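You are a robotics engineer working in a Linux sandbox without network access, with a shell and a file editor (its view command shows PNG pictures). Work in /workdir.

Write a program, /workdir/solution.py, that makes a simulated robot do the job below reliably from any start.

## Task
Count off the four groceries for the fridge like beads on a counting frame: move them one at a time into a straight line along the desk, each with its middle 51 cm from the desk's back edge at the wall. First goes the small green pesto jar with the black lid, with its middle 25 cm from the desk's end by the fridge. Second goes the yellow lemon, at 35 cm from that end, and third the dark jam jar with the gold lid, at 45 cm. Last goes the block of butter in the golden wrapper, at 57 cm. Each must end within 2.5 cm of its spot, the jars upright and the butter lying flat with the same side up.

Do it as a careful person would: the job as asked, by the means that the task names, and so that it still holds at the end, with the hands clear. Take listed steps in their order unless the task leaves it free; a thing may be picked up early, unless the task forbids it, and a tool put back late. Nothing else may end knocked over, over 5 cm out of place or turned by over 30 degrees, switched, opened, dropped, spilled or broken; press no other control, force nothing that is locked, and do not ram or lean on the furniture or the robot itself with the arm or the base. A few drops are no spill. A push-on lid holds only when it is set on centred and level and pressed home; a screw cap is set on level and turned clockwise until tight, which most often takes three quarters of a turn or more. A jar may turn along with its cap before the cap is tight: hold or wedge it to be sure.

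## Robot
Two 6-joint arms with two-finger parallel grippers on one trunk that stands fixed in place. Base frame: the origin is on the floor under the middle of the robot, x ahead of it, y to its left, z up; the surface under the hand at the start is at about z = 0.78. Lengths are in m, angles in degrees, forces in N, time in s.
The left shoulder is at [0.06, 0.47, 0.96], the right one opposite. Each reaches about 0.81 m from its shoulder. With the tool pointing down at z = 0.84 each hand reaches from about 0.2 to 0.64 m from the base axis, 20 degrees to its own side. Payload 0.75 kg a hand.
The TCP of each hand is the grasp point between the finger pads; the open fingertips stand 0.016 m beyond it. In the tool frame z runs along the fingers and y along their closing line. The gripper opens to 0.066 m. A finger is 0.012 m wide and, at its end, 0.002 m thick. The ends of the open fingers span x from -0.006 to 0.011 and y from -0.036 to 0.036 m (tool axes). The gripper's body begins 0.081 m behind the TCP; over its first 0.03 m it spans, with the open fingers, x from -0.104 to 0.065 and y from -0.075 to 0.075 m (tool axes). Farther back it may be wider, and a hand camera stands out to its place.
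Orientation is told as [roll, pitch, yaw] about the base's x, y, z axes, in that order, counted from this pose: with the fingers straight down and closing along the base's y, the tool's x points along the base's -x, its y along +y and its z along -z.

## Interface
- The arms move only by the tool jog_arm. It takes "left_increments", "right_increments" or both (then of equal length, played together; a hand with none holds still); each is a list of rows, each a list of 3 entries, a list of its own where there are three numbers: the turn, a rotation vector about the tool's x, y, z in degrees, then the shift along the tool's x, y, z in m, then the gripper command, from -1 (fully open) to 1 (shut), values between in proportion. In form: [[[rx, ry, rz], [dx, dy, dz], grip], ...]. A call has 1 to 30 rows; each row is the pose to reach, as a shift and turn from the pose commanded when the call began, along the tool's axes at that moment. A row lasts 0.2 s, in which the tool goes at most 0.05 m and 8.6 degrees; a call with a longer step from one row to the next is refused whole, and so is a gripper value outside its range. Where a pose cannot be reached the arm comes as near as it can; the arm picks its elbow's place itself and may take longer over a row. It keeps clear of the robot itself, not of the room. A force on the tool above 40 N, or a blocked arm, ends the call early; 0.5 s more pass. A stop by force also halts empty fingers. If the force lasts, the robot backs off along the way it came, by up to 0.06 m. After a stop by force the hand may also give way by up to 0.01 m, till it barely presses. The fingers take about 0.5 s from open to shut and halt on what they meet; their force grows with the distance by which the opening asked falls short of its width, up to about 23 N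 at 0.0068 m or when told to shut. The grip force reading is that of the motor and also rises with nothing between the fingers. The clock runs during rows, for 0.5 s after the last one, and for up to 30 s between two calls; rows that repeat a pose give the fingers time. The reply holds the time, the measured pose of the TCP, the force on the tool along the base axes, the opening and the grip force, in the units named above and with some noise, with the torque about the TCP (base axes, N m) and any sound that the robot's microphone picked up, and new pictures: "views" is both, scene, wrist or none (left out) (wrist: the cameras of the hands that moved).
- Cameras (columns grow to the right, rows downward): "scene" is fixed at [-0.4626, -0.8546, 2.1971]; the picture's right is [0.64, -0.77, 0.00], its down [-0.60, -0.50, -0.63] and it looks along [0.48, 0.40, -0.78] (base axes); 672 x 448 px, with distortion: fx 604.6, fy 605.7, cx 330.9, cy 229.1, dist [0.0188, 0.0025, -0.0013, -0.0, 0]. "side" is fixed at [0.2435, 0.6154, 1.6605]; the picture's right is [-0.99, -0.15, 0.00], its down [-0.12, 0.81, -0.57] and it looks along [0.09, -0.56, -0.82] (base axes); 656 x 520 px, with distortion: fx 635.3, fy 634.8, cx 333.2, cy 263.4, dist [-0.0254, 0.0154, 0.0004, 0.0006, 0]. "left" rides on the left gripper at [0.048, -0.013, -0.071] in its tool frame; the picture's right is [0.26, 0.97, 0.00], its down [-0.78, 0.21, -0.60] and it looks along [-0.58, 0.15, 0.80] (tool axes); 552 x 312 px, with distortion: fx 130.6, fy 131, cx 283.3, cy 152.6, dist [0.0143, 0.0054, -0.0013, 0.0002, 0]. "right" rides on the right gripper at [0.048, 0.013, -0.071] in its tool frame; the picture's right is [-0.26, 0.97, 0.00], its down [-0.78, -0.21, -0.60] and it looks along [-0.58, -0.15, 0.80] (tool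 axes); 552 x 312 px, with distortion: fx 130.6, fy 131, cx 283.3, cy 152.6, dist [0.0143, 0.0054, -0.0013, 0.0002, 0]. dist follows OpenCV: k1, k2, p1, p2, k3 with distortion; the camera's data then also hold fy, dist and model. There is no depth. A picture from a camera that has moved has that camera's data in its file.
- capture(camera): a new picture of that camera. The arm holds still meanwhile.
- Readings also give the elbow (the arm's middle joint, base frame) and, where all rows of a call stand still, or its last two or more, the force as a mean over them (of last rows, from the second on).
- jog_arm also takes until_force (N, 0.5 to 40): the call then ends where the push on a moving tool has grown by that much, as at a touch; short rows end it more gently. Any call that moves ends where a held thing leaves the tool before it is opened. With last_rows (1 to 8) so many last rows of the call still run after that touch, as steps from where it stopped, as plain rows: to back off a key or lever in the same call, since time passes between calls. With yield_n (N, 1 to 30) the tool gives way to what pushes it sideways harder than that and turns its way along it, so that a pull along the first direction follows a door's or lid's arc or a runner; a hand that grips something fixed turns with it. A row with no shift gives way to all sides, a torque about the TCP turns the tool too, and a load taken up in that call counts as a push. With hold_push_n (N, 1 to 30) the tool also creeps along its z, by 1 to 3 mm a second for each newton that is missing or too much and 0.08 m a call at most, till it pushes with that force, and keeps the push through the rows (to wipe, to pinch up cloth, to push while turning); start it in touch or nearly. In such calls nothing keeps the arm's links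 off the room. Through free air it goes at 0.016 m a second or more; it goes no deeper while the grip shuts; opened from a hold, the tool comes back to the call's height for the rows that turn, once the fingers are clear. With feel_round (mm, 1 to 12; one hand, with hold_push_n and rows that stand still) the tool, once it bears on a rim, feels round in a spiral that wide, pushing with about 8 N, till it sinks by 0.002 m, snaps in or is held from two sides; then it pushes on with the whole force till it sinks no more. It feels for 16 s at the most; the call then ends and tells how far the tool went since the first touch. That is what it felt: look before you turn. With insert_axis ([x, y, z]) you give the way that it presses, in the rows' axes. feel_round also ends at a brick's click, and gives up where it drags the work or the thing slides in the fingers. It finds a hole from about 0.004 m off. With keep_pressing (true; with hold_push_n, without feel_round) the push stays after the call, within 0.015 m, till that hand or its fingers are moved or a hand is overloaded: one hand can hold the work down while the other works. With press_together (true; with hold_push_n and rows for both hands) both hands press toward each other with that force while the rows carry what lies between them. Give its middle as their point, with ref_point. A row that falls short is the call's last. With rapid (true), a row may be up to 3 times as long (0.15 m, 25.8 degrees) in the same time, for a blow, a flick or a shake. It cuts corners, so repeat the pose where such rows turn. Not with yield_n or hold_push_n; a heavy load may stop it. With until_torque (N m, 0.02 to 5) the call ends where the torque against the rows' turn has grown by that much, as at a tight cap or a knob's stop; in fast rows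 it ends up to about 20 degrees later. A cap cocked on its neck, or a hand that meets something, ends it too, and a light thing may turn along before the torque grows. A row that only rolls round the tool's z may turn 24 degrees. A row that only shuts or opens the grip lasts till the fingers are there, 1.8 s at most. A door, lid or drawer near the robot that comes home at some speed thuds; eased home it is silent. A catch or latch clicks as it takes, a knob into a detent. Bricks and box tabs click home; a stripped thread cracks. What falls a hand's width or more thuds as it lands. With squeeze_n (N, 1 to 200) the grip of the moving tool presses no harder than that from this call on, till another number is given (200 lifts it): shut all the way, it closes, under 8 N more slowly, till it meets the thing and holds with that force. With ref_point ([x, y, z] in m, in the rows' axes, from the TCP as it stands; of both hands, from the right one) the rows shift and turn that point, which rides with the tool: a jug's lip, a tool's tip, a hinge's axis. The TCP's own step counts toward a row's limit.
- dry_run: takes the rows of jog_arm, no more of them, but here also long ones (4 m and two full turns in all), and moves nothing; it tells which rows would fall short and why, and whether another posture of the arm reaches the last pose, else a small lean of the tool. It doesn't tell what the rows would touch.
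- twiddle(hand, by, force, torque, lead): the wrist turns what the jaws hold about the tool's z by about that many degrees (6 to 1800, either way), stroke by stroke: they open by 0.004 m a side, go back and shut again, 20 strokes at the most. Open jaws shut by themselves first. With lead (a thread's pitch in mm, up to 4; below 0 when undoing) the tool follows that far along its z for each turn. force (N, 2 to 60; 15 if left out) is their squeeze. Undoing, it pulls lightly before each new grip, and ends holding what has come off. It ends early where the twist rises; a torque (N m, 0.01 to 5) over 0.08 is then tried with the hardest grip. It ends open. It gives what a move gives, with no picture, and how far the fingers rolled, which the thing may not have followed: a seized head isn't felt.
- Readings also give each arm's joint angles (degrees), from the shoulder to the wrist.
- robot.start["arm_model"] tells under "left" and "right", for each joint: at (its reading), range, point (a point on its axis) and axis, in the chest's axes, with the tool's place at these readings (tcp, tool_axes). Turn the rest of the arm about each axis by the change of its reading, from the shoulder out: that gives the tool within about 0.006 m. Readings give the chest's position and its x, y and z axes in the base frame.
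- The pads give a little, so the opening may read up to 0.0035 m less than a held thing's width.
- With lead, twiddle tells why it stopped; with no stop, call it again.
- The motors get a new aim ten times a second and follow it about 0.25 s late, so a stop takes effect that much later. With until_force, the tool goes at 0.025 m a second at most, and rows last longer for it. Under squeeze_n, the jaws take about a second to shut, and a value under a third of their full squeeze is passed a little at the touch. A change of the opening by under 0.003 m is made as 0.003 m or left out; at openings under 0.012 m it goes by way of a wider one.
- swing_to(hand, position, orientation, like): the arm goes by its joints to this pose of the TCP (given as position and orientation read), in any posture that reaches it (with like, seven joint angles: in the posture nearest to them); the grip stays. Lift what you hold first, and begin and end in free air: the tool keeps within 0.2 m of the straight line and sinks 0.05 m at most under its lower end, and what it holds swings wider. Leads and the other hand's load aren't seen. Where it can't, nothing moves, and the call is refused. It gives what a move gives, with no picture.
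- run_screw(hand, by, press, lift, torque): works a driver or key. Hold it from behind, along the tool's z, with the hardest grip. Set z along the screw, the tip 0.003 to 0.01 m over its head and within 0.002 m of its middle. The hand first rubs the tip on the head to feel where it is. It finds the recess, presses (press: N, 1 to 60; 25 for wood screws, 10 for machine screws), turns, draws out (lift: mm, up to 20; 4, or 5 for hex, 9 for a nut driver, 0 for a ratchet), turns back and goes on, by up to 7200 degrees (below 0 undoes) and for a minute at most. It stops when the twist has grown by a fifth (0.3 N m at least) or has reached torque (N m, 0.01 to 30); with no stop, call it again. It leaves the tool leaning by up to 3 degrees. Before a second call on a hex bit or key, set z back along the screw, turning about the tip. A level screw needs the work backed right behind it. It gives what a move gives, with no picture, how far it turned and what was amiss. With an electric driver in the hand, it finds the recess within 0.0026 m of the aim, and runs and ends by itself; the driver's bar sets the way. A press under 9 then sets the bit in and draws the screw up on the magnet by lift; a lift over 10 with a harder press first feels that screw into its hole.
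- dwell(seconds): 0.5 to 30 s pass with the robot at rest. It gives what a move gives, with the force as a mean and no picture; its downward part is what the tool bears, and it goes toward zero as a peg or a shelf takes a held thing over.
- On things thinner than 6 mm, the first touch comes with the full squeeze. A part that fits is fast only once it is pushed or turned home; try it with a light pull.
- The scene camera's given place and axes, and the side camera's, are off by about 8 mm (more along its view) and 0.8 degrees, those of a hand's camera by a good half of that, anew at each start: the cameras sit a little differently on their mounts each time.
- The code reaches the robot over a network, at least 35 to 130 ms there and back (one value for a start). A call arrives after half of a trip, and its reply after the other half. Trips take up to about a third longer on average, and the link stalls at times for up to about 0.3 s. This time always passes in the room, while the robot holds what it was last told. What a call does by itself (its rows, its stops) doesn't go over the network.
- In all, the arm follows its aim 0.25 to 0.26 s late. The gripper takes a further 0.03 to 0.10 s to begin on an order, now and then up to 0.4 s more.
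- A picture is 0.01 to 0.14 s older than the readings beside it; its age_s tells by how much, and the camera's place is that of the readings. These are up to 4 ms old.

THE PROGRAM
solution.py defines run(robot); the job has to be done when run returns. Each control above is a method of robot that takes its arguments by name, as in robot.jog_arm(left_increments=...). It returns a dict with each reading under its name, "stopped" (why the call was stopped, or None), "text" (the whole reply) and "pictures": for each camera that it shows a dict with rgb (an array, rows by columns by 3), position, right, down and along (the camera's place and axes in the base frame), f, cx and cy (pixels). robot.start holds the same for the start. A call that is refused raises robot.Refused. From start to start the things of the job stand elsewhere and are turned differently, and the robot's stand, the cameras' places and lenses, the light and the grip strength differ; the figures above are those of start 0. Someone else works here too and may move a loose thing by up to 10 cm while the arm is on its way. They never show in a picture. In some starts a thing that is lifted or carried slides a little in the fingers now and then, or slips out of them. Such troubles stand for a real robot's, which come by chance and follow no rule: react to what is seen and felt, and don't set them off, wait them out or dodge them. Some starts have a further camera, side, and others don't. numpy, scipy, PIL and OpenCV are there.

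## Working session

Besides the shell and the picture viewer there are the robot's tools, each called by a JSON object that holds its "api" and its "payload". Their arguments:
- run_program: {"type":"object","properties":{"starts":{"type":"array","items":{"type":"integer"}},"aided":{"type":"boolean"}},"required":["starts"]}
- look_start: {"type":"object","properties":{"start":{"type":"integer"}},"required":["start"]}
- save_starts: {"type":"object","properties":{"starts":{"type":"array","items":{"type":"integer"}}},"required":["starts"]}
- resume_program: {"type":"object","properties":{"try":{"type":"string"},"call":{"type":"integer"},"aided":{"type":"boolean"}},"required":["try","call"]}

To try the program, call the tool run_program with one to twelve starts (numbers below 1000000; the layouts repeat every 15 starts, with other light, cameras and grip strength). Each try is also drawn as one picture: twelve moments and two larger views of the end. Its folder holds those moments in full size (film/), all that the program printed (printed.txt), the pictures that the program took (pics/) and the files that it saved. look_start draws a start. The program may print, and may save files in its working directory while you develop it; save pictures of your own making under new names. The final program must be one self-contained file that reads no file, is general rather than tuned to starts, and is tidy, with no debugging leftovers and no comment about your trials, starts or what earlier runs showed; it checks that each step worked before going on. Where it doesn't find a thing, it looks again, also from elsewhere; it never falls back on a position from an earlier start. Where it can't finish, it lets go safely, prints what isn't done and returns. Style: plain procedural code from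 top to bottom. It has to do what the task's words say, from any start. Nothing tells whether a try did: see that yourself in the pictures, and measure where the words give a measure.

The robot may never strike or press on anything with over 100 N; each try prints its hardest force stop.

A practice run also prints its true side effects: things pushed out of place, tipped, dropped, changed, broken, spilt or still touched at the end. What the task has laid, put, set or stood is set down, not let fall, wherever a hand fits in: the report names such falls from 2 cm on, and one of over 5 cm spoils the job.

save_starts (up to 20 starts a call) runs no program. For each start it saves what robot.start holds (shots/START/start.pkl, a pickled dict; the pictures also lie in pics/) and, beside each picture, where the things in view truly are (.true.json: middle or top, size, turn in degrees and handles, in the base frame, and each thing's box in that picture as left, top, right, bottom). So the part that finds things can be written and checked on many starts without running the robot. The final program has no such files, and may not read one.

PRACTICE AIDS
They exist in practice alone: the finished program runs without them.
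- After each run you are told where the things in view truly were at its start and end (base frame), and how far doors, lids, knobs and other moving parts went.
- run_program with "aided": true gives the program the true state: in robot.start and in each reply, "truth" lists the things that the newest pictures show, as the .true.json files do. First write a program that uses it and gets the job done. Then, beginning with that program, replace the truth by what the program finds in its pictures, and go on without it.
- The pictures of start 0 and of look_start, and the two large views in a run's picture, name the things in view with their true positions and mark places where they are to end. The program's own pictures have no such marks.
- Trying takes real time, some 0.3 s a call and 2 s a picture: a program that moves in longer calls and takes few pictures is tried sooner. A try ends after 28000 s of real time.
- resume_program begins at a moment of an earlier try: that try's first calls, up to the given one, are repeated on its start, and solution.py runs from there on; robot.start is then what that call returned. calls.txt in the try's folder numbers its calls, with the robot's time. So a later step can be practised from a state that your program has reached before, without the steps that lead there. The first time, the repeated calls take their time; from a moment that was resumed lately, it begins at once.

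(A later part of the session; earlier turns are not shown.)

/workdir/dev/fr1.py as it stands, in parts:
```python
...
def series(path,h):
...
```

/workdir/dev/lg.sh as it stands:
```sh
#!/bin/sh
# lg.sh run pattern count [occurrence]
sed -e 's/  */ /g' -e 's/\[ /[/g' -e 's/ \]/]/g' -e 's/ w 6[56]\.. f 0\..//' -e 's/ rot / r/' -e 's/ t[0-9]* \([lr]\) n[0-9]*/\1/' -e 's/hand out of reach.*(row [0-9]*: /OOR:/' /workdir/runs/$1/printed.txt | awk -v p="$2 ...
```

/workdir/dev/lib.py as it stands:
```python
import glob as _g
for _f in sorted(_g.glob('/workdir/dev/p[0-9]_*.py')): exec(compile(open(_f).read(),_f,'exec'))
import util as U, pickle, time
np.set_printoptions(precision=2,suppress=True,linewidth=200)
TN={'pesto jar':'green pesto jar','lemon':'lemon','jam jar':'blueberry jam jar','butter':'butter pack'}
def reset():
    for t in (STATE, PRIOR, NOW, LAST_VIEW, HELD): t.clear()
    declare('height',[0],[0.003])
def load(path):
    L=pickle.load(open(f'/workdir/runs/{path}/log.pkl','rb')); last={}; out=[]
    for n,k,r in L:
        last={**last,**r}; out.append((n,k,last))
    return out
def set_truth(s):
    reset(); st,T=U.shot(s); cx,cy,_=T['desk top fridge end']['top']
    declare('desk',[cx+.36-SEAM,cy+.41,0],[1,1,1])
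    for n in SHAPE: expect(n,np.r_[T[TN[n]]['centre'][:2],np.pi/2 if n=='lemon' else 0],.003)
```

{"api": "run_program", "payload": {"starts": [0,1,4], "aided": true}}

```text
start 0: the program ran to its end; ended at 612 s after 589 calls; force stops 8, the hardest at 40 N; side effects: none; picture: runs/008_start0/film.png
truly, at the start (base frame, m): green pesto jar middle [0.305, 0.05, 0.823], turned -168.0 degrees; desk top fridge end top [0.54, -0.04, 0.78], turned -90.0 degrees; lemon middle [0.286, -0.086, 0.808]; blueberry jam jar middle [0.595, -0.063, 0.831], turned -30.0 degrees; butter pack middle [0.292, -0.403, 0.8], turned 0.0 degrees; lid middle [0.305, 0.05, 0.863], turned -168.0 degrees; lid middle [0.595, -0.063, 0.879], turned -30.0 degrees; blue rag middle [0.593, -0.571, 0.804], its own corners [[0.584, -0.534, 0.783], [0.534, -0.636, 0.783], [0.665, -0.615, 0.786], [0.567, -0.462, 0.783]], 31% lying open
truly, at the end (base frame, m): green pesto jar middle [0.39, 0.119, 0.823], turned -151.0 degrees; desk top fridge end top [0.54, -0.04, 0.78], turned -90.0 degrees; lemon middle [0.391, 0.023, 0.808]; blueberry jam jar middle [0.593, -0.066, 0.831], turned -44.0 degrees; butter pack middle [0.292, -0.403, 0.8], turned 0.0 degrees; lid middle [0.58, -0.8, 0.978], turned -82.0 degrees; lid middle [0.39, 0.119, 0.863], turned -151.0 degrees; plum drink bottle middle [0.58, -0.8, 0.881], turned -82.0 degrees; top desk drawer middle [0.406, -0.619, 0.672], slid to 0.0 (shut 0.0, open 0.34); short glass middle [0.53, -0.91, 0.816], turned -65.0 degrees
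truly, parts that move: top desk drawer slides from 0 (shut) to 340 (open) mm: 0 at the start, 0 to 0 on the way, 0 at the end; wide desk drawer slides from 0 (shut) to 340 (open) mm: 0 at the start, 0 to 0 on the way, 0 at the end
.4] rot 0.3 F [3.9 1.6 7.1] w 59.2 f 22.2  T[594. -66. 832.] tilt 0
  [572] t593 r n2 cmd [-0.8 -0.4 -3. ] got [-0.1 -0.1 -0.5] at [599.8 -72.6 887.9] rot 0.8 F [-5.5 -1.9  6.6] w 58.8 f 21.4  T[594. -66. 832.] tilt 0
  [573] t594 r n2 cmd [-0.8 -0.4 -3. ] got [-0.8 -0.2 -0.5] at [599.  -72.8 887.4] rot 0.8 F [-7.  -4.8  6.7] w 58.4 f 20.7  T[593. -66. 832.] tilt 1
  [574] t595 r n2 cmd [-0.2 -0.2 -3. ] got [-0.4 -0.1 -1.4] at [598.6 -72.9 886. ] rot 0.3 F [-11.4  -6.4   7.7] w 58.1 f 19.9  T[593. -66. 832.] tilt 1
  [575] t596 r n2 cmd [ 0.1 -0.1 -3. ] got [ 0.8  0.6 -0.6] at [599.4 -72.3 885.4] rot 0.5 F [-1.  -2.5 10.3] w 58.1 f 20.1  T[593. -66. 832.] tilt 0
== creep ['right'] touched
== set_down ['right', 'jam jar'] True
  [576] t598 r n4 cmd [0. 0. 0.] got [-0.6 -0.2  0. ] at [598.8 -72.5 885.4] rot 0.0 F [-8.3 -3.9  0.2] w 66.1 f 0.1 
  [577] t599 r n2 cmd [0.9 0.6 9.3] got [-1.6 -0.4 -3.9] at [597.2 -72.9 881.5] rot 0.8 F [1.7 1.  5.7] w 66.1 f 0.1 
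  [578] t600 r n2 cmd [0.9 0.6 9.3] got [-0.4 -0.6 -1.1] at [596.8 -73.5 880.4] rot 0.8 F [3.1 1.4 2.7] w 66.1 f 0.1 
  [579] t601 r n2 cmd [0.9 0.6 9.3] got [ 0.  -0.4 -0.1] at [596.8 -73.9 880.3] rot 0.8 F [ 0.2 -0.6 -2.5] w 66.1 f 0.0 
  [580] t602 r n2 cmd [0.9 0.6 9.3] got [0.2 0.  0.5] at [597.  -73.9 880.8] rot 0.8 F [ 8.3  4.8 -6.8] w 66.1 f 0.1 
  [581] t603 r n2 cmd [0.9 0.6 9.3] got [0.2 0.8 4.3] at [597.2 -73.1 885.1] rot 0.8 F [15.2  8.8 -7.1] w 66.1 f 0.0 
  [582] t604 r n2 cmd [-4.5 -5.5  7.1] got [-4.3 -3.1  9.1] at [592.9 -76.2 894.2] rot 0.3 F [18.5 11.9 -7.3] w 66.1 f 0.1 
  [583] t605 r n2 cmd [-5.1 -7.2  5.1] got [-5.5 -6.5  5.3] at [587.4 -82.7 899.5] rot 0.2 F [18.6 11.7 -6.5] w 66.1 f 0.0 
  [584] t606 r n2 cmd [-4.6 -6.1  5.4] got [-5.2 -6.6  6.2] at [582.2 -89.3 905.7] rot 0.2 F [18.4 11.2 -7. ] w 66.1 f 0.0 
== creep ['right'] arrived
  [585] t607 r n3 cmd [-34.3 -36.9  41.9] got [-33.3 -37.4  45.7] at [ 548.9 -126.7  951.4] rot 0.1 F [16.2  9.6 -5.2] w 66.1 f 0.0 
  [587] t612 r n20 cmd [-301.8 -578.8  102.6] got [-304.6 -579.7   99.7] at [ 244.3 -706.4 1051.1] rot 81.2 F [-6.  10.7 -7.6] w 66.1 f 0.1 
 LOOK ['right', 'scene', 'side'] ['jam', 'lem', 'but', 'pes'] [-7.8  6.2 -4.5][-1.7  0.   1.3] pes[388.6 119.6]e[-1.  1.] lem[389.5  24.8 -95.8]e[-1.  2.] jam[593.1 -65.3]e[0. 1.] but[ 290.6 -401.3    0.5]e[-1.  2.]
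Done: pesto jar, 0.4 cm from its spot.
Done: lemon, 0.2 cm from its spot.
Not done: jam jar, 20.5 cm from its spot.
Not done: butter, 22.7 cm from its spot.
cpu 16

start 1: the program ran to its end; ended at 276 s after 273 calls; force stops 0; side effects: none; picture: runs/008_start1/film.png
truly, at the start (base frame, m): green pesto jar middle [0.299, 0.068, 0.823], turned -166.0 degrees; desk top fridge end top [0.54, 0.01, 0.78], turned -90.0 degrees; lemon middle [0.221, -0.151, 0.808]; blueberry jam jar middle [0.518, -0.22, 0.831], turned 85.0 degrees; butter pack middle [0.332, -0.262, 0.8], turned 0.0 degrees; lid middle [0.299, 0.068, 0.863], turned -166.0 degrees; lid middle [0.518, -0.22, 0.879], turned 85.0 degrees
truly, at the end (base frame, m): green pesto jar middle [0.392, 0.176, 0.823], turned -150.0 degrees; desk top fridge end top [0.54, 0.01, 0.78], turned -90.0 degrees; lemon middle [0.391, 0.08, 0.808]; blueberry jam jar middle [0.393, -0.021, 0.831], turned 100.0 degrees; butter pack middle [0.391, -0.143, 0.8], turned 1.0 degrees; lid middle [0.392, 0.176, 0.863], turned -150.0 degrees; lid middle [0.58, -0.75, 0.978], turned -82.0 degrees; plum drink bottle middle [0.58, -0.75, 0.881], turned -82.0 degrees; short glass middle [0.53, -0.86, 0.816], turned -65.0 degrees; top desk drawer middle [0.406, -0.569, 0.672], slid to 0.0 (shut 0.0, open 0.34); green rag middle [0.321, -1.051, 0.787], its own corners [[0.214, -0.979, 0.783], [0.217, -0.994, 0.79], [0.393, -0.96, 0.79], [0.393, -0.957, 0.783]], 53% lying open
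truly, parts that move: top desk drawer slides from 0 (shut) to 340 (open) mm: 0 at the start, 0 to 0 on the way, 0 at the end
ed
  [256] t258 r n2 cmd [-0.1 -0.4 -3. ] got [-0.2  0.  -2.8] at [ 394.9 -151.4  811.8] rot 0.2 F [3.1 1.7 3.7] w 60.4 f 8.6  T[ 391. -144.  807.] tilt 1
  [257] t259 r n2 cmd [-0.  -0.4 -3. ] got [ 1.3  0.  -3.1] at [ 396.2 -151.4  808.7] rot 0.2 F [1.8 1.2 3.1] w 60.4 f 8.7  T[ 392. -144.  804.] tilt 1
  [258] t260 r n2 cmd [-0.9 -0.4 -3. ] got [-0.8 -0.6 -2.9] at [ 395.4 -152.   805.8] rot 0.3 F [-1.3 -3.4  2.6] w 60.4 f 9.2  T[ 392. -144.  801.] tilt 1
  [259] t261 r n2 cmd [-0.4  0.  -3. ] got [-0.5  1.3 -0.9] at [ 394.9 -150.7  804.9] rot 0.4 F [1.5 1.7 6. ] w 60.5 f 8.9  T[ 391. -143.  800.] tilt 0
  [260] t262 r n2 cmd [-0.  -0.9 -3. ] got [ 0.1  0.  -0.2] at [ 395.  -150.7  804.7] rot 0.3 F [ 1.2  3.7 10.3] w 60.5 f 9.3  T[ 391. -143.  800.] tilt 0
== creep ['right'] touched
== set_down ['right', 'butter'] True
  [261] t263 r n4 cmd [0. 0. 0.] got [-0.5 -0.8 -3.2] at [ 394.5 -151.5  801.5] rot 0.0 F [-4.1 -3.5  3. ] w 65.5 f 0.0 
  [262] t264 r n2 cmd [1.4 1.6 6.4] got [-0.1 -0.2 -0.4] at [ 394.4 -151.7  801.1] rot 0.8 F [ 6.2  6.  -0.1] w 65.5 f 0.1 
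  [263] t265 r n2 cmd [1.4 1.6 6.4] got [-0.1 -0.2  0. ] at [ 394.3 -151.9  801.1] rot 0.8 F [ 1.4  1.2 -6. ] w 65.5 f 0.0 
  [264] t266 r n2 cmd [1.4 1.6 6.4] got [0.8 0.7 3.3] at [ 395.1 -151.2  804.4] rot 0.8 F [ 8.3  7.8 -6.6] w 65.5 f 0.0 
  [265] t267 r n2 cmd [-3.5 -0.2  9.4] got [-3.  -0.6  9.1] at [ 392.1 -151.8  813.5] rot 0.4 F [ 4.7  4.4 -7. ] w 65.5 f 0.1 
  [266] t268 r n2 cmd [-3.1  0.2  9.5] got [-2.4  1.  10. ] at [ 389.7 -150.8  823.5] rot 0.4 F [ 5.2  4.4 -7.1] w 65.5 f 0.0 
  [267] t269 r n2 cmd [-2.6 -0.5  7.1] got [-1.9 -0.3  8.1] at [ 387.8 -151.1  831.6] rot 0.4 F [ 5.4  5.9 -6.8] w 65.5 f 0.1 
== creep ['right'] arrived
  [268] t270 r n3 cmd [-17.3  -0.3  60.2] got [-19.3  -3.   57.4] at [ 368.5 -154.1  889. ] rot 0.4 F [-0.3 -1.3 -9.1] w 65.5 f 0.1 
  [270] t272 r n3 cmd [ 0. -0. 69.] got [-0.2 -0.2 69. ] at [ 368.3 -154.3  958. ] rot 0.0 F [ 0.4 -0.9 -9. ] w 65.5 f 0.1 
  [271] t276 r n18 cmd [-122.9 -550.9   90. ] got [-121.4 -549.6   85.5] at [ 246.9 -703.9 1043.5] rot 24.4 F [-6.   9.  -7.2] w 65.5 f 0.1 
 LOOK ['right', 'scene', 'side'] ['jam', 'lem', 'but', 'pes'] [-6.   6.8  2.7][-0.7 -2.8  3.2] pes[391.1 177.7]e[-1.  2.] lem[388.4  81.4  42.8]e[-3.  1.] jam[390.4 -20.4]e[-3.  1.] but[ 387.2 -143.4    1.2]e[-4. -0.]
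Done: pesto jar, 0.4 cm from its spot.
Done: lemon, 0.7 cm from its spot.
Done: jam jar, 0.6 cm from its spot.
Done: butter, 0.3 cm from its spot.
cpu 9

start 4: the program ran to its end; ended at 298 s after 273 calls; force stops 0; side effects: none; picture: runs/008_start4/film.png
truly, at the start (base frame, m): green pesto jar middle [0.299, -0.079, 0.823], turned -83.0 degrees; desk top fridge end top [0.54, -0.09, 0.78], turned -90.0 degrees; lemon middle [0.219, -0.148, 0.808]; blueberry jam jar middle [0.442, -0.218, 0.831], turned -130.0 degrees; butter pack middle [0.268, -0.416, 0.8], turned 0.0 degrees; lid middle [0.299, -0.079, 0.863], turned -83.0 degrees; lid middle [0.442, -0.218, 0.879], turned -131.0 degrees; wide desk drawer middle [0.402, -0.076, 0.67], slid to 0.0 (shut 0.0, open 0.34); blue rag middle [0.593, -0.621, 0.804], its own corners [[0.584, -0.584, 0.783], [0.534, -0.686, 0.783], [0.665, -0.665, 0.786], [0.567, -0.512, 0.783]], 31% lying open; top desk drawer middle [0.406, -0.669, 0.672], slid to 0.0 (shut 0.0, open 0.34)
truly, at the end (base frame, m): green pesto jar middle [0.395, 0.074, 0.823], turned -83.0 degrees; desk top fridge end top [0.54, -0.09, 0.78], turned -90.0 degrees; lemon middle [0.394, -0.028, 0.808]; blueberry jam jar middle [0.393, -0.129, 0.831], turned -116.0 degrees; butter pack middle [0.396, -0.255, 0.8], turned 29.0 degrees; lid middle [0.58, -0.85, 0.978], turned -82.0 degrees; top desk drawer middle [0.406, -0.669, 0.672], slid to 0.0 (shut 0.0, open 0.34); lid middle [0.395, 0.074, 0.863], turned -83.0 degrees; plum drink bottle middle [0.58, -0.85, 0.881], turned -82.0 degrees; blue rag middle [0.593, -0.621, 0.804], its own corners [[0.584, -0.584, 0.783], [0.534, -0.686, 0.783], [0.665, -0.665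, 0.786], [0.567, -0.512, 0.783]], 31% lying open
truly, parts that move: wide desk drawer slides from 0 (shut) to 340 (open) mm: 0 at the start, 0 to 0 on the way, 0 at the end; top desk drawer slides from 0 (shut) to 340 (open) mm: 0 at the start, 0 to 0 on the way, 0 at the end
0.7 -0.2 -2.4] got [-1.5 -1.6 -3.5] at [ 393.6 -243.3  816.6] rot 0.3 F [-3.6 -3.7  2.5] w 60.5 f 8.9  T[ 394. -257.  808.] tilt 2
== creep ['right'] arrived
  [257] t281 r n2 cmd [ 0.4  1.  -3. ] got [ 0.3  1.7 -2.7] at [ 393.9 -241.6  813.9] rot 0.7 F [0.1 0.9 4.4] w 60.5 f 9.5  T[ 394. -255.  805.] tilt 2
  [258] t282 r n2 cmd [ 0.2 -0.2 -3. ] got [ 1.2  0.1 -2.4] at [ 395.1 -241.5  811.5] rot 0.3 F [1.7 1.1 3. ] w 60.5 f 9.0  T[ 396. -256.  803.] tilt 2
  [259] t283 r n2 cmd [-0.7 -0.3 -3. ] got [ 0.1  0.4 -1.6] at [ 395.2 -241.1  809.9] rot 0.4 F [1.1 1.8 4.2] w 60.5 f 9.3  T[ 396. -255.  801.] tilt 2
  [260] t284 r n2 cmd [-0.7 -0.6 -3. ] got [ 0.2  0.  -0.6] at [ 395.4 -241.1  809.3] rot 0.4 F [-0.1  0.  10.6] w 60.5 f 9.2  T[ 396. -255.  801.] tilt 1
== creep ['right'] touched
== set_down ['right', 'butter'] True
  [261] t286 r n4 cmd [0. 0. 0.] got [-0.9 -0.5 -2.5] at [ 394.5 -241.6  806.8] rot 0.0 F [0.8 0.8 5.3] w 66.0 f 0.0 
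  [262] t286 r n2 cmd [1.8 1.2 5.7] got [-0.1 -0.1 -0.4] at [ 394.4 -241.7  806.4] rot 0.8 F [7.4 5.5 0.9] w 66.0 f 0.0 
  [263] t288 r n2 cmd [1.8 1.2 5.6] got [-0.5  0.1  0. ] at [ 393.9 -241.6  806.4] rot 0.8 F [ 1.3  2.4 -6.7] w 66.0 f 0.0 
  [264] t289 r n2 cmd [1.8 1.2 5.6] got [ 1.2 -0.3  3.4] at [ 395.1 -241.9  809.8] rot 0.8 F [ 5.   2.5 -9.4] w 66.0 f 0.1 
  [265] t290 r n2 cmd [-3.1 -1.3  9.5] got [-2.4  0.1 10.1] at [ 392.7 -241.8  819.9] rot 0.5 F [ 5.6  5.8 -9.2] w 66.0 f 0.2 
  [266] t291 r n2 cmd [-3.  -2.3  9.3] got [-3.2 -2.4 10.3] at [ 389.5 -244.2  830.2] rot 0.4 F [ 6.1  4.1 -7.4] w 66.0 f 0.1 
  [267] t292 r n2 cmd [-1.6 -1.1  5.6] got [-0.5 -1.8  5.2] at [ 389.  -246.   835.4] rot 0.3 F [ 8.3  5.4 -8.4] w 66.0 f 0.1 
== creep ['right'] arrived
  [268] t293 r n3 cmd [-15.3  -7.7  61.2] got [-15.4  -7.9  61.7] at [ 373.6 -253.9  897.1] rot 0.3 F [ 7.9  5.6 -6.3] w 66.0 f 0.0 
  [270] t294 r n3 cmd [ 0.  -0.  64.7] got [-2.5 -1.7 60.5] at [ 371.1 -255.6  957.6] rot 0.0 F [ -0.6  -0.3 -10.3] w 66.0 f 0.1 
  [271] t298 r n15 cmd [-130.4 -443.6   94.2] got [-130.8 -441.6   90.1] at [ 240.3 -697.2 1047.7] rot 51.9 F [-6.6 10.6 -8.3] w 66.0 f 0.0 
 LOOK ['right', 'scene', 'side'] ['jam', 'lem', 'but', 'pes'] [ 1.7 -8.9 -1.7][-1.7  3.4  0.4] pes[396.2  78. ]e[1. 4.] lem[394.9 -23.7  63.2]e[1. 4.] jam[ 393.  -127.2]e[-0.  2.] but[ 396.4 -253.5   28.7]e[0. 1.]
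Done: pesto jar, 0.4 cm from its spot.
Done: lemon, 0.3 cm from its spot.
Done: jam jar, 0.4 cm from its spot.
Done: butter, 1.1 cm from its spot.
cpu 10
```

```bash
cd /workdir; grep -n "PLAN\|^== \(line_up\|take\|carry\|set_down\)\|force" runs/008_start0/printed.txt | cut -c1-230 | head -70
```

```text
8:PLAN pesto jar ('left', array([-60.,   0.,   0.]), array([388.2, 123.4]), 15)
17:== line_up ['left', 'pesto jar'] True
27:== take ['left', 'pesto jar'] True
45:== carry ['left', 'pesto jar'] True
59:== set_down ['left', 'pesto jar'] True
72:PLAN lemon ('right', array([ 87.5,   0. , -20. ]), array([388.2,  23.4]), 0)
82:== line_up ['right', 'lemon'] True
100:== take ['right', 'lemon'] True
121:== carry ['right', 'lemon'] True
133:== set_down ['right', 'lemon'] True
147:PLAN jam jar ('right', array([ 30.,   0., -50.]), array([388.3, -76.6]), -15)
157:== line_up ['right', 'jam jar'] True
172:== take ['right', 'jam jar'] True
180:  [168] t174 r n2 cmd [0.7 0.6 9.4] got [ 0.5 -1.4 -0.9] at [598.8 -71.  886.8] rot 0.8 F [ 5.4  4.8 -0.4] w 59.5 f 22.9 stopped in row 2 (right hand): the force on the tool passed its limit at 40 N (the readings are from afte
181:== carry ['right', 'jam jar'] False
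194:== set_down ['right', 'jam jar'] True
208:PLAN jam jar ('right', array([ 60.,   0., -60.]), array([388.3, -76.6]), 15)
220:== line_up ['right', 'jam jar'] True
236:== take ['right', 'jam jar'] True
245:  [225] t233 r n2 cmd [0.8 0.5 9.2] got [-0.3  0.3 -0.4] at [601.6 -76.5 892. ] rot 0.8 F [-2.3 -0.7 -1.4] w 60.2 f 23.0 stopped in row 2 (right hand): the force on the tool passed its limit at 40 N (the readings are from afte
246:== carry ['right', 'jam jar'] False
260:== set_down ['right', 'jam jar'] True
275:PLAN jam jar ('right', array([ 15.,   0., -60.]), array([388.3, -76.6]), 15)
285:== line_up ['right', 'jam jar'] True
302:== take ['right', 'jam jar'] True
311:  [283] t295 r n2 cmd [0.7 0.7 9.3] got [-1.3  0.3 -1.5] at [598.5 -73.  883.1] rot 0.8 F [ 0.4  0.7 -2.3] w 58.8 f 23.0 stopped in row 2 (right hand): the force on the tool passed its limit at 40 N (the readings are from afte
312:== carry ['right', 'jam jar'] False
323:== set_down ['right', 'jam jar'] True
337:PLAN jam jar ('right', array([ 45.,   0., -50.]), array([388.3, -76.6]), 45)
347:== line_up ['right', 'jam jar'] True
362:== take ['right', 'jam jar'] True
371:  [335] t350 r n2 cmd [0.8 0.5 9.4] got [-1.3  0.1 -1.3] at [599.8 -70.6 891.1] rot 0.8 F [-4.6 -3.5 -2. ] w 58.8 f 22.6 stopped in row 2 (right hand): the force on the tool passed its limit at 40 N (the readings are from afte
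372:== carry ['right', 'jam jar'] False
383:== set_down ['right', 'jam jar'] True
396:PLAN jam jar ('right', array([ 15.,   0., -60.]), array([388.3, -76.6]), 15)
406:== line_up ['right', 'jam jar'] True
423:== take ['right', 'jam jar'] True
432:  [388] t406 r n2 cmd [0.7 0.7 9.3] got [-0.2  1.   0. ] at [597.2 -73.1 883.3] rot 0.8 F [ 0.4  0.2 -2.2] w 58.8 f 22.9 stopped in row 2 (right hand): the force on the tool passed its limit at 40 N (the readings are from afte
433:== carry ['right', 'jam jar'] False
447:== set_down ['right', 'jam jar'] True
461:PLAN jam jar ('right', array([ 60.,   0., -60.]), array([388.3, -76.6]), 15)
475:== line_up ['right', 'jam jar'] True
491:== take ['right', 'jam jar'] True
501:  [449] t468 r n2 cmd [ 0.7  0.9 12. ] got [-1.   0.7 -0.3] at [600.2 -73.8 891.4] rot 1.1 F [-4.3 -1.2 -0.7] w 59.8 f 22.7 stopped in row 2 (right hand): the force on the tool passed its limit at 40 N (the readings are from a
503:== carry ['right', 'jam jar'] False
516:== set_down ['right', 'jam jar'] True
530:PLAN jam jar ('right', array([ 30.,   0., -50.]), array([388.3, -76.6]), -15)
540:== line_up ['right', 'jam jar'] True
555:== take ['right', 'jam jar'] True
564:  [503] t524 r n2 cmd [0.7 0.6 9.4] got [-0.3 -0.7 -1.5] at [597.9 -69.9 888.6] rot 0.8 F [5.  5.4 0.1] w 59.5 f 22.9 stopped in row 2 (right hand): the force on the tool passed its limit at 40 N (the readings are from after t
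565:== carry ['right', 'jam jar'] False
576:== set_down ['right', 'jam jar'] True
590:PLAN jam jar ('right', array([ 45.,   0., -50.]), array([388.3, -76.6]), 45)
608:== line_up ['right', 'jam jar'] True
623:== take ['right', 'jam jar'] True
632:  [563] t584 r n2 cmd [0.8 0.5 9.3] got [-1.3  0.2 -0.9] at [599.3 -73.1 890.6] rot 0.8 F [-2.4 -0.5 -2.1] w 59.5 f 22.4 stopped in row 2 (right hand): the force on the tool passed its limit at 40 N (the readings are from afte
633:== carry ['right', 'jam jar'] False
648:== set_down ['right', 'jam jar'] True
```

```bash
cd /workdir; W=200 dev/lg.sh 008_start0 "PLAN jam" 62 1 | tail -42
```

```text
 [158]r cmd [1.3 1.8 -2.2] got [0.9 2.4 -1.5] at [594.6 -71.3 890.5] r0.5 F [-16. -13.2 1.7] 
 [159]r cmd [1.9 0.8 -2.3] got [1.1 1.6 -3.] at [595.7 -69.7 887.5] r0.1 F [-15.8 -13.4 2.6] 
 [160]r cmd [1.8 0.1 -0.9] got [2.7 0.7 -0.9] at [598.4 -69. 886.6] r0.6 F [-12.5 -12. 2.7] 
 [161]r cmd [0. 0. 0.] got [0.3 0. 0.1] at [598.7 -69. 886.7] r0.0 F [-9.9 -8.5 2.7] w 59.2 f 22.6 T[595. -63. 832.] tilt 0
== take ['right', 'jam jar'] True
PATH 16 0.03
 [162]r cmd [0.8 0.6 9.4] got [0.5 -0.5 0.1] at [599.2 -69.5 886.8] r0.8 F [0.8 -0.9 -1.2] w 59.2 f 22.9 T[596. -63. 832.] tilt 0
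 [163]r cmd [0.8 0.6 9.4] got [0.4 -0.8 0.2] at [599.6 -70.3 887.] r0.8 F [7. 5.1 -3.4] w 59.5 f 22.4 T[596. -63. 832.] tilt 0
 [164]r cmd [0.8 0.6 9.4] got [0. -0.1 0.] at [599.6 -70.4 887.] r0.8 F [5.5 5.7 -7.8] w 59.5 f 22.8 T[596. -64. 832.] tilt 0
 [165]r cmd [0.8 0.6 9.4] got [0.1 -0.3 0.3] at [599.7 -70.7 887.3] r0.8 F [11.4 8.9 -9.3] w 59.5 f 23.0 T[596. -64. 832.] tilt 0
 [166]r cmd [0.8 0.6 9.4] got [-0.4 0.3 0.4] at [599.3 -70.4 887.7] r0.8 F [14.6 10.4 -14.4] w 59.5 f 22.8 T[596. -64. 832.] tilt 1
 [167]r cmd [0.7 0.6 9.4] got [-1. 0.8 0.] at [598.3 -69.6 887.7] r0.8 F [17.2 14.7 -17.] w 59.5 f 23.4 T[595. -63. 832.] tilt 0
 [168]r cmd [0.7 0.6 9.4] got [0.5 -1.4 -0.9] at [598.8 -71. 886.8] r0.8 F [5.4 4.8 -0.4] w 59.5 f 22.9 stopped in row 2 (right hand): the force on the tool passed its limit at 40 N (the readings are 
== carry ['right', 'jam jar'] False
 [169]r cmd [0. 0. 0.] got [0.1 -0.1 -0.1] at [598.9 -71.1 886.7] r0.0 F [1.5 2.4 -0.9] w 59.5 f 23.0 T[596. -64. 832.] tilt 1
 [170]r cmd [-0. -0. -3.] got [0.3 0.1 0.] at [599.2 -71. 886.7] r0.6 F [3.7 2.9 1.5] w 59.5 f 22.8 T[596. -64. 832.] tilt 1
 [171]r cmd [-0.2 -0.1 -3.] got [1.9 -0.1 0.1] at [601.1 -71.1 886.8] r0.4 F [5.9 4.1 3.3] w 59.5 f 22.9 T[597. -64. 832.] tilt 0
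 [172]r cmd [-1.6 -0. -3.] got [-0.1 0. -0.1] at [601. -71.1 886.7] r0.7 F [6.6 5. 3.7] w 59.5 f 22.5 T[597. -64. 832.] tilt 0
 [173]r cmd [-1.5 -0. -3.] got [-0.6 -0.2 -0.7] at [600.4 -71.3 886.] r0.7 F [-1.1 -5.1 2.5] w 59.2 f 23.0 T[597. -64. 832.] tilt 0
 [174]r cmd [-1.1 0.1 -3.] got [-0.2 0.2 0.1] at [600.2 -71.1 886.1] r0.4 F [0.4 -0.9 3.2] w 59.2 f 22.8 T[596. -64. 832.] tilt 0
 [175]r cmd [-0.9 -0. -3.] got [0.1 -0.1 -0.1] at [600.3 -71.2 886.] r0.3 F [9. 6.6 6.1] w 59.2 f 23.1 T[596. -64. 832.] tilt 0
 [176]r cmd [-1. 0. -3.] got [-0.1 0.1 0.] at [600.2 -71.1 886.] r0.4 F [7.6 5.3 6.] w 59.2 f 22.9 T[596. -64. 832.] tilt 0
 [177]r cmd [-0.9 -0. -3.] got [-0.3 0.3 0.] at [599.9 -70.8 886.] r0.3 F [-1.8 -3.8 6.8] w 59.2 f 22.8 T[596. -64. 832.] tilt 0
 [178]r cmd [-0.7 -0.3 -3.] got [0. -0.1 0.] at [599.9 -70.9 886.] r0.2 F [9. 6.1 9.8] w 59.2 f 22.5 T[596. -64. 832.] tilt 0
== creep ['right'] touched
== set_down ['right', 'jam jar'] True
 [179]r cmd [0. 0. 0.] got [-0.5 -0.7 0.1] at [599.4 -71.6 886.1] r0.0 F [-6.5 -6.2 -1.6] 
 [180]r cmd [0.8 0.6 9.4] got [-4.2 0.9 -5.] at [595.2 -70.7 881.1] r0.8 F [5.3 2.8 3.2] 
 [181]r cmd [0.8 0.7 9.3] got [-0.1 -0.5 -0.6] at [595.1 -71.2 880.5] r0.8 F [1.2 1.6 -0.7] 
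 [182]r cmd [0.8 0.7 9.3] got [0. -0.1 0.2] at [595.1 -71.3 880.7] r0.8 F [11.4 7.6 -3.6] 
 [183]r cmd [0.8 0.7 9.3] got [-0.5 -0.3 0.] at [594.6 -71.6 880.7] r0.8 F [6.9 2.7 -7.9] 
 [184]r cmd [0.8 0.7 9.3] got [0.3 0.8 8.] at [594.9 -70.8 888.7] r0.8 F [14.7 11.6 -7.] 
 [185]r cmd [-5.5 -5.5 6.6] got [-6.2 -4.3 7.] at [588.7 -75.1 895.7] r0.6 F [17.3 16.5 -6.6] 
 [186]r cmd [-6. -5.2 6.3] got [-4.9 -5.3 8.1] at [583.8 -80.4 903.8] r0.5 F [16.7 13.2 -7.4] 
 [187]r cmd [-4. -2.4 2.1] got [-4.7 -2.5 1.2] at [579.1 -82.9 905.] r0.3 F [16.5 14.1 -6.] 
 [188]r cmd [-40.3 -23.2 39.6] got [-40.2 -23. 42.2] at [538.9 -105.9 947.2] r0.2 F [15.4 12.2 -3.7] 
 [190]r cmd [-294.4 -598.9 104.1] got [-296.3 -598.5 98.1] at [242.6 -704.4 1045.3] r69.4 F [-6.1 11.1 -7.1] 
 LOOK ['right', 'scene', 'side'] ['jam', 'lem', 'but', 'pes'] [-5.4 6.3 -1.2][-1.6 -1. 0.8] pes[388.1 119.4]e[-2. 0.] lem[389.5 24.9 -95.6]e[-1. 2.] jam[595.8 -63.9]e[-0. 1.] but[290.6 -401.3 0.4]e[-1
PLAN jam jar ('right', array([60., 0., -60.]), array([388.3, -76.6]), 15)
 [193]r cmd [317.3 562.8 -84.1] got [315.7 555.9 -91.7] at [558.3 -148.5 953.6] r94.8 F [-15.4 -6.8 1.7] 
 [194]r cmd [1.6 6.9 -22.8] got [3. 7.9 -18.9] at [561.3 -140.6 934.7] r1.3 F [-7.5 -4.6 4.7] 
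 LOOK ['right'] ['jam'] [-9.5 6. -5.8][-1.4 0.9 1.9] pes[388.1 119.4]e[-2. 0.] lem[389.5 24.9 -95.6]e[-1. 2.] jam[597.1 -64.5]e[1. 0.] but[290.6 -401.3 0.4]e[-1. 2.]
```

```bash
cd /workdir/dev; cat fr1.py | head -40; cat > fr3.py <<'E'
from lib import *
import sys
def chain(start,hand,q):
    M=start['arm_model'][hand]; J=M['joints'] if 'joints' in M else M
    return M
L=load(sys.argv[1]); print(L[0][2]['arm_model']['right']); print(L[168][2]['text'])
E
python fr3.py 008_start0
```

```text
from lib import *
import sys
def jac(model,ang):
    R=np.eye(3); t=np.zeros(3); A=[];P=[]
    for at,ax,pt,q in zip(model['at'],model['axis'],model['point'],ang):
        ax=np.array(ax); pt=np.array(pt)
        if not ax.any(): continue
        A.append(R@ax); P.append(R@pt+t); r=turn(ax*np.radians(q-at)); t=t+R@(pt-r@pt); R=R@r
    tcp=R@model['tcp']+t; A=np.array(A); P=np.array(P)
    return np.r_[np.cross(A,tcp-P).T,A.T],tcp
def series(path,h):
    L=load(path); M=L[0][2]['arm_model'][h]; p,R=read_pose(L[0][2],h); out=[]; q0=np.delete(L[0][2][h+'_joint angles'],2)
    for i,(n,k,r) in enumerate(L):
        if n=='jog_arm' and h+'_increments' in k:
            row=k[h+'_increments'][-1]; p=p+R@row[1]; R=R@turn(np.radians(row[0]))
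            pm,Rm=read_pose(r,h); J,tcp=jac(M,r[h+'_joint angles'])
            lag=np.linalg.solve(J,np.r_[p-pm,Rotation.from_matrix(R@Rm.T).as_rotvec()])
            tau=-J.T@np.r_[r[h+'_wrist_force'],r[h+'_ft_torque']]
            q=np.delete(r[h+'_joint angles'],2); out.append((i,q-q0,np.degrees(lag),tau,r[h+'_grip_width'],tcp+[0,0,.96]-pm)); q0=q
    return out
def scat(x,y,c,W=620,H=165):
    im=np.full((H,W,3),255,np.uint8); x=np.array(x,float); y=np.array(y)
    X=(x-x.min())/np.ptp(x)*(W-60)+50; Y=H-15-(y-y.min())/np.ptp(y)*(H-30)
    z=int(H-15-(0-y.min())/np.ptp(y)*(H-30)); cv2.line(im,(50,z),(W,z),(200,200,200))
    for a,b,k in zip(X,Y,c): cv2.circle(im,(int(a),int(b)),2,k,-1)
    cv2.putText(im,'%.2f'%y.max(),(0,18),0,.4,(0,0,0)); cv2.putText(im,'%.2f'%y.min(),(0,H-12),0,.4,(0,0,0))
    cv2.putText(im,'%.2f'%x.min(),(50,H-2),0,.35,(0,0,0)); cv2.putText(im,'%.2f'%x.max(),(W-40,H-2),0,.35,(0,0,0)); return im
if __name__=='__main__':
    S=series(sys.argv[1],sys.argv[2]); dq,lag,tau,w=[np.array([s[k] for s in S]) for k in (1,2,3,4)]
    print(abs(np.array([s[5] for s in S])).max(0)); ims=[]
    for j in range(6):
        c=[(0,0,255) if d>.15 else (255,0,0) if d<-.15 else (150,150,150) for d in dq[:,j]]
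        ims+=[scat([s[0] for s in S],lag[:,j],c),scat(lag[:,j],tau[:,j],c)]
    cv2.imwrite('../viz/a.png',U.mont(ims,2))
{'at': [22.51, 8.62, 0.0, 86.16, 0.18, 85.82, 22.36], 'range': [[-175.0, 175.0], [-104.0, 70.0], [0.0, 0.0], [2.0, 178.0], [-175.0, 175.0], [-105.0, 126.0], [-175.0, 175.0]], 'point': [[0.06, -0.47, -0.0481], [0.06, -0.47, 0.0], [0.06, -0.47, 0.0], [0.1559, -0.4302, 0.2877], [0.34, -0.3539, 0.271], [0.4321, -0.3158, 0.2627], [0.431, -0.3159, 0.158]], 'axis': [[0.0, 0.0, 1.0], [-0.3829, 0.9238, 0.0], [0.0, 0.0, 0.0], [-0.3829, 0.9238, 0.0], [0.9206, 0.3816, -0.0832], [-0.3826, 0.9239, 0.0031], [-0.0108, -0.0011, -0.9999]], 'slides': [False, False, False, False, False, False, False], 'tcp': [0.43, -0.316, 0.063], 'tool_axes': [[-0.9999, -0.0017, 0.01], [-0.0017, 1.0, -0.0011], [-0.01, -0.0011, -0.9999]]}
t: 174.0
left_position: [0.2959, 0.4195, 1.0661]
left_orientation: [-5.2, -0.3, -6.4]
left_wrist_force: [0.4, 1.0, 0.1]
left_ft_torque: [0.04, 0.0, -0.02]
left_grip_width: 0.0658
left_finger_force: 0.0
left_joint angles: [7.8, -22.7, 0.0, 111.7, 5.2, 90.6, 1.5]
left_elbow: [0.0001, 0.4781, 1.26]
right_position: [0.5988, -0.071, 0.8868]
right_orientation: [2.2, -49.5, 27.0]
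right_wrist_force: [5.4, 4.8, -0.4]
right_ft_torque: [-0.3, 0.18, -0.07]
right_grip_width: 0.0595
right_finger_force: 22.9
right_joint angles: [38.5, 42.6, 0.0, 71.9, -22.1, 17.5, 28.6]
right_elbow: [0.2531, -0.3159, 1.1411]
right joints allow a turn about the tool's z of: [150.0, -200.0]
chest position: [-0.0, -0.0, 0.9598]
chest axes: [[1.0, 0.0, -0.0001], [0.0, 1.0, 0.0], [0.0001, 0.0, 1.0]]
stops so far: 1, the hardest at 40 N
stopped in row 2 (right hand): the force on the tool passed its limit at 40 N (the readings are from after the stop); the commanded pose is now the measured one
```

```bash
cd /workdir/dev; cat > fr3.py <<'E'
from fr1 import *
import sys
np.set_printoptions(precision=1,suppress=True,linewidth=200)
L=load(sys.argv[1]); h=sys.argv[2]
for i,dq,lag,tau,w,_ in series(sys.argv[1],h):
    if int(sys.argv[3])<=i<=int(sys.argv[4]):
        r=L[i][2]; print(i,'dq',dq[:3],dq[4].round(1),'tau',tau,'F',np.array(r[h+'_wrist_force']),'|F| %.0f'%np.linalg.norm(r[h+'_wrist_force']),'w %.0f'%(w*1e3),'el %.0f'%r[h+'_joint angles'][3],'STOP' if r['stopped'] else '')
E
python fr3.py 008_start0 right 156 188; echo; python fr3.py 008_start0 right 218 226;echo;  python fr3.py 008_start0 right 440 450
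```

```text
156 dq [-0.1  0.7 -0.8] 0.0 tau [ 0.2  0.3 -3.9 -0.  -2.1  0.1] F [-15.1 -11.6   2.4] |F| 19 w 66 el 75 
157 dq [ 0.   0.6 -0.9] 0.5 tau [ 2.1  1.1 -3.4 -0.1 -1.9 -0.1] F [-14.  -14.5   3.3] |F| 20 w 66 el 74 
158 dq [ 0.   0.6 -0.7] 0.1 tau [ 0.5 -0.  -4.3 -0.  -2.1  0.1] F [-16.  -13.2   1.7] |F| 21 w 66 el 73 
159 dq [-0.1  0.6 -0.7] 0.1 tau [ 0.7  0.5 -3.9  0.  -2.   0.1] F [-15.8 -13.4   2.6] |F| 21 w 66 el 73 
160 dq [ 0.   0.5 -1. ] 0.6 tau [ 1.4  0.9 -2.9 -0.1 -1.6 -0.1] F [-12.5 -12.    2.7] |F| 18 w 66 el 72 
161 dq [-0.1  0.1  0. ] -0.2 tau [ 0.5  1.2 -1.8  0.  -1.   0. ] F [-9.9 -8.5  2.7] |F| 13 w 59 el 72 
162 dq [0.1 0.  0. ] 0.1 tau [ 0.7 -0.5 -0.2 -0.1  0.1 -0.1] F [ 0.8 -0.9 -1.2] |F| 2 w 59 el 72 
163 dq [-0.1  0.  -0.1] 0.1 tau [ 0.1 -1.7  0.7 -0.1  0.6 -0.1] F [ 7.   5.1 -3.4] |F| 9 w 60 el 72 
164 dq [0.  0.  0.1] -0.1 tau [-0.9 -4.7 -1.3 -0.1 -0.   0.1] F [ 5.5  5.7 -7.8] |F| 11 w 60 el 72 
165 dq [0. 0. 0.] 0.2 tau [-0.2 -5.2 -0.3 -0.1  0.5 -0.1] F [11.4  8.9 -9.3] |F| 17 w 60 el 72 
166 dq [ 0.1 -0.1  0. ] 0.2 tau [ 0.1 -8.  -1.2 -0.2  0.7 -0.1] F [ 14.6  10.4 -14.4] |F| 23 w 60 el 72 
167 dq [0. 0. 0.] -0.1 tau [-1.1 -9.8 -1.5 -0.1  0.6  0.1] F [ 17.2  14.7 -17. ] |F| 28 w 60 el 72 
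168 dq [0.1 0.  0.2] -0.1 tau [-0.4 -0.1  1.3  0.1  0.5  0.1] F [ 5.4  4.8 -0.4] |F| 7 w 60 el 72 STOP
169 dq [-0.1  0.   0. ] 0.0 tau [-0.6 -0.8 -0.   0.  -0.1  0.1] F [ 1.5  2.4 -0.9] |F| 3 w 60 el 72 
170 dq [0.  0.  0.1] -0.2 tau [ 0.1  0.9  1.4 -0.1  0.4 -0.1] F [3.7 2.9 1.5] |F| 5 w 60 el 72 
171 dq [-0.3  0.   0.4] -1.7 tau [ 0.3  2.3  2.8  0.1  0.8 -0. ] F [5.9 4.1 3.3] |F| 8 w 60 el 72 
172 dq [0.1 0.  0.1] -0.1 tau [-0.1  3.2  3.8  0.1  1.6 -0.1] F [6.6 5.  3.7] |F| 9 w 60 el 72 
173 dq [0.2 0.  0. ] 0.7 tau [ 2.2  1.8  0.4  0.   0.  -0.2] F [-1.1 -5.1  2.5] |F| 6 w 59 el 72 
174 dq [-0.1  0.  -0.1] 0.0 tau [0.6 2.4 1.6 0.2 0.6 0.1] F [ 0.4 -0.9  3.2] |F| 3 w 59 el 72 
175 dq [0.  0.  0.1] -0.1 tau [ 0.2  4.6  5.1  0.1  1.8 -0.1] F [9.  6.6 6.1] |F| 13 w 59 el 72 
176 dq [0. 0. 0.] 0.0 tau [0.3 4.6 4.8 0.3 1.8 0. ] F [7.6 5.3 6. ] |F| 11 w 59 el 72 
177 dq [ 0.   0.  -0.1] 0.1 tau [1.2 4.6 2.3 0.3 0.7 0.1] F [-1.8 -3.8  6.8] |F| 8 w 59 el 72 
178 dq [0. 0. 0.] 0.0 tau [ 0.4  7.   6.6  0.3  2.3 -0.1] F [9.  6.1 9.8] |F| 15 w 59 el 72 
179 dq [ 0.  -0.1  0. ] 0.3 tau [ 0.6 -1.4 -2.7  0.  -1.1  0.1] F [-6.5 -6.2 -1.6] |F| 9 w 66 el 72 
180 dq [0.4 0.1 0.7] 0.0 tau [ 0.6  2.8  3.1  0.1  1.3 -0. ] F [5.3 2.8 3.2] |F| 7 w 66 el 73 
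181 dq [-0.1  0.   0. ] 0.1 tau [-0.4 -0.3  0.2  0.1  0.1  0.1] F [ 1.2  1.6 -0.7] |F| 2 w 66 el 73 
182 dq [ 0.1 -0.1  0. ] 0.2 tau [ 0.5 -1.3  2.1  0.1  1.2 -0.1] F [11.4  7.6 -3.6] |F| 14 w 66 el 73 
183 dq [0.  0.  0.1] 0.1 tau [ 1.1 -4.4 -1.2  0.2  0.   0.1] F [ 6.9  2.7 -7.9] |F| 11 w 66 el 73 
184 dq [ 0.1 -0.8  0. ] 0.2 tau [-0.3 -3.5  1.7  0.1  1.3  0.1] F [14.7 11.6 -7. ] |F| 20 w 66 el 73 
185 dq [-0.2 -2.1  2.8] -1.5 tau [-1.8 -3.2  3.   0.   1.9  0. ] F [17.3 16.5 -6.6] |F| 25 w 66 el 76 
186 dq [ 0.  -2.   2.1] 0.1 tau [-0.5 -3.4  2.6 -0.   1.9 -0.1] F [16.7 13.2 -7.4] |F| 23 w 66 el 78 
187 dq [ 0.2 -1.   1.5] 0.1 tau [-0.8 -2.9  2.9 -0.1  1.7 -0.1] F [16.5 14.1 -6. ] |F| 23 w 66 el 80 
188 dq [  0.9 -11.7  11.7] -0.1 tau [-0.2 -2.   3.6  0.1  1.9 -0.1] F [15.4 12.2 -3.7] |F| 20 w 66 el 91 

218 dq [ 0.   0.  -0.1] -0.1 tau [0.7 0.1 0.4 0.1 0.  0.1] F [ 2.4 -0.4  0.1] |F| 2 w 60 el 76 
219 dq [0.  0.  0.1] -0.1 tau [-0.5 -2.6 -2.8  0.4 -0.2 -0.1] F [-5.4 -2.4 -3.3] |F| 7 w 60 el 76 
220 dq [0. 0. 0.] 0.1 tau [ 2.  -3.8  0.1  0.1  1.4  0.1] F [11.9  4.4 -7. ] |F| 14 w 60 el 76 
221 dq [0. 0. 0.] 0.0 tau [ 0.8 -7.6 -3.7  0.5  0.9 -0.1] F [  4.8   2.  -12. ] |F| 13 w 60 el 76 
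222 dq [ 0.  -0.1  0. ] 0.0 tau [ 0.5 -9.5 -4.4  0.7  1.1 -0.1] F [  6.3   4.  -15.1] |F| 17 w 60 el 76 
223 dq [ 0.   0.  -0.1] 0.0 tau [  0.9 -10.5  -3.3   0.7   2.    0.1] F [ 13.5   8.5 -17.5] |F| 24 w 60 el 76 
224 dq [ 0.  -0.1  0. ] 0.0 tau [  2.5 -12.8  -3.1   0.7   2.7   0. ] F [ 21.7  10.9 -21.7] |F| 33 w 60 el 76 
225 dq [0.1 0.  0. ] -0.1 tau [-0.2 -1.1 -1.1  0.1  0.  -0.1] F [-2.3 -0.7 -1.4] |F| 3 w 60 el 76 STOP
226 dq [0. 0. 0.] 0.1 tau [-1.  -1.  -1.1  0.1 -0.2 -0.1] F [-3.   0.2 -1.3] |F| 3 w 60 el 76 

440 dq [ 0.1  0.1 -0.1] 0.0 tau [-0.8  1.7 -1.5  0.2 -0.9 -0.1] F [-10.9  -6.1   3.9] |F| 13 w 60 el 75 
441 dq [0. 0. 0.] 0.0 tau [-0.1 -0.5 -0.7  0.2 -0.4  0.1] F [-1.6 -1.7 -0.4] |F| 2 w 60 el 75 
442 dq [-0.1 -0.1  0. ] 0.0 tau [-0.6 -3.  -3.2  0.4 -0.2 -0.1] F [-6.  -2.6 -4. ] |F| 8 w 60 el 75 
443 dq [0. 0. 0.] 0.0 tau [ 0.3 -4.7 -1.2  0.2  0.7  0. ] F [ 7.4  4.7 -8. ] |F| 12 w 60 el 75 
444 dq [ 0.   0.  -0.1] 0.0 tau [ 0.8 -6.4 -2.   0.5  1.1  0.1] F [  8.7   4.9 -10.6] |F| 15 w 60 el 75 
445 dq [ 0.  -0.1  0. ] 0.0 tau [ 1.  -9.1 -4.1  0.7  1.3 -0. ] F [  7.1   3.6 -14.4] |F| 16 w 60 el 75 
446 dq [0. 0. 0.] 0.0 tau [  1.8 -11.2  -2.7   0.4   2.1  -0.1] F [ 18.8  10.  -18.8] |F| 28 w 60 el 75 
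447 dq [ 0.  -0.1 -0.1] 0.1 tau [  1.8 -12.   -3.3   0.8   2.6   0.1] F [ 18.3  10.4 -20.2] |F| 29 w 60 el 75 
448 dq [ 0.2 -0.1 -0.1] -0.3 tau [  1.8 -16.2  -5.4   1.    2.7  -0. ] F [ 20.   11.7 -27. ] |F| 36 w 60 el 75 
449 dq [ 0.   0.  -0.1] 0.3 tau [-0.7 -0.6 -1.2  0.1 -0.3 -0.1] F [-4.3 -1.2 -0.7] |F| 5 w 60 el 75 STOP
450 dq [0. 0. 0.] 0.0 tau [-1.4 -0.3 -0.7  0.1 -0.4  0. ] F [-3.3  0.6 -0.4] |F| 3 w 60 el 75 
```

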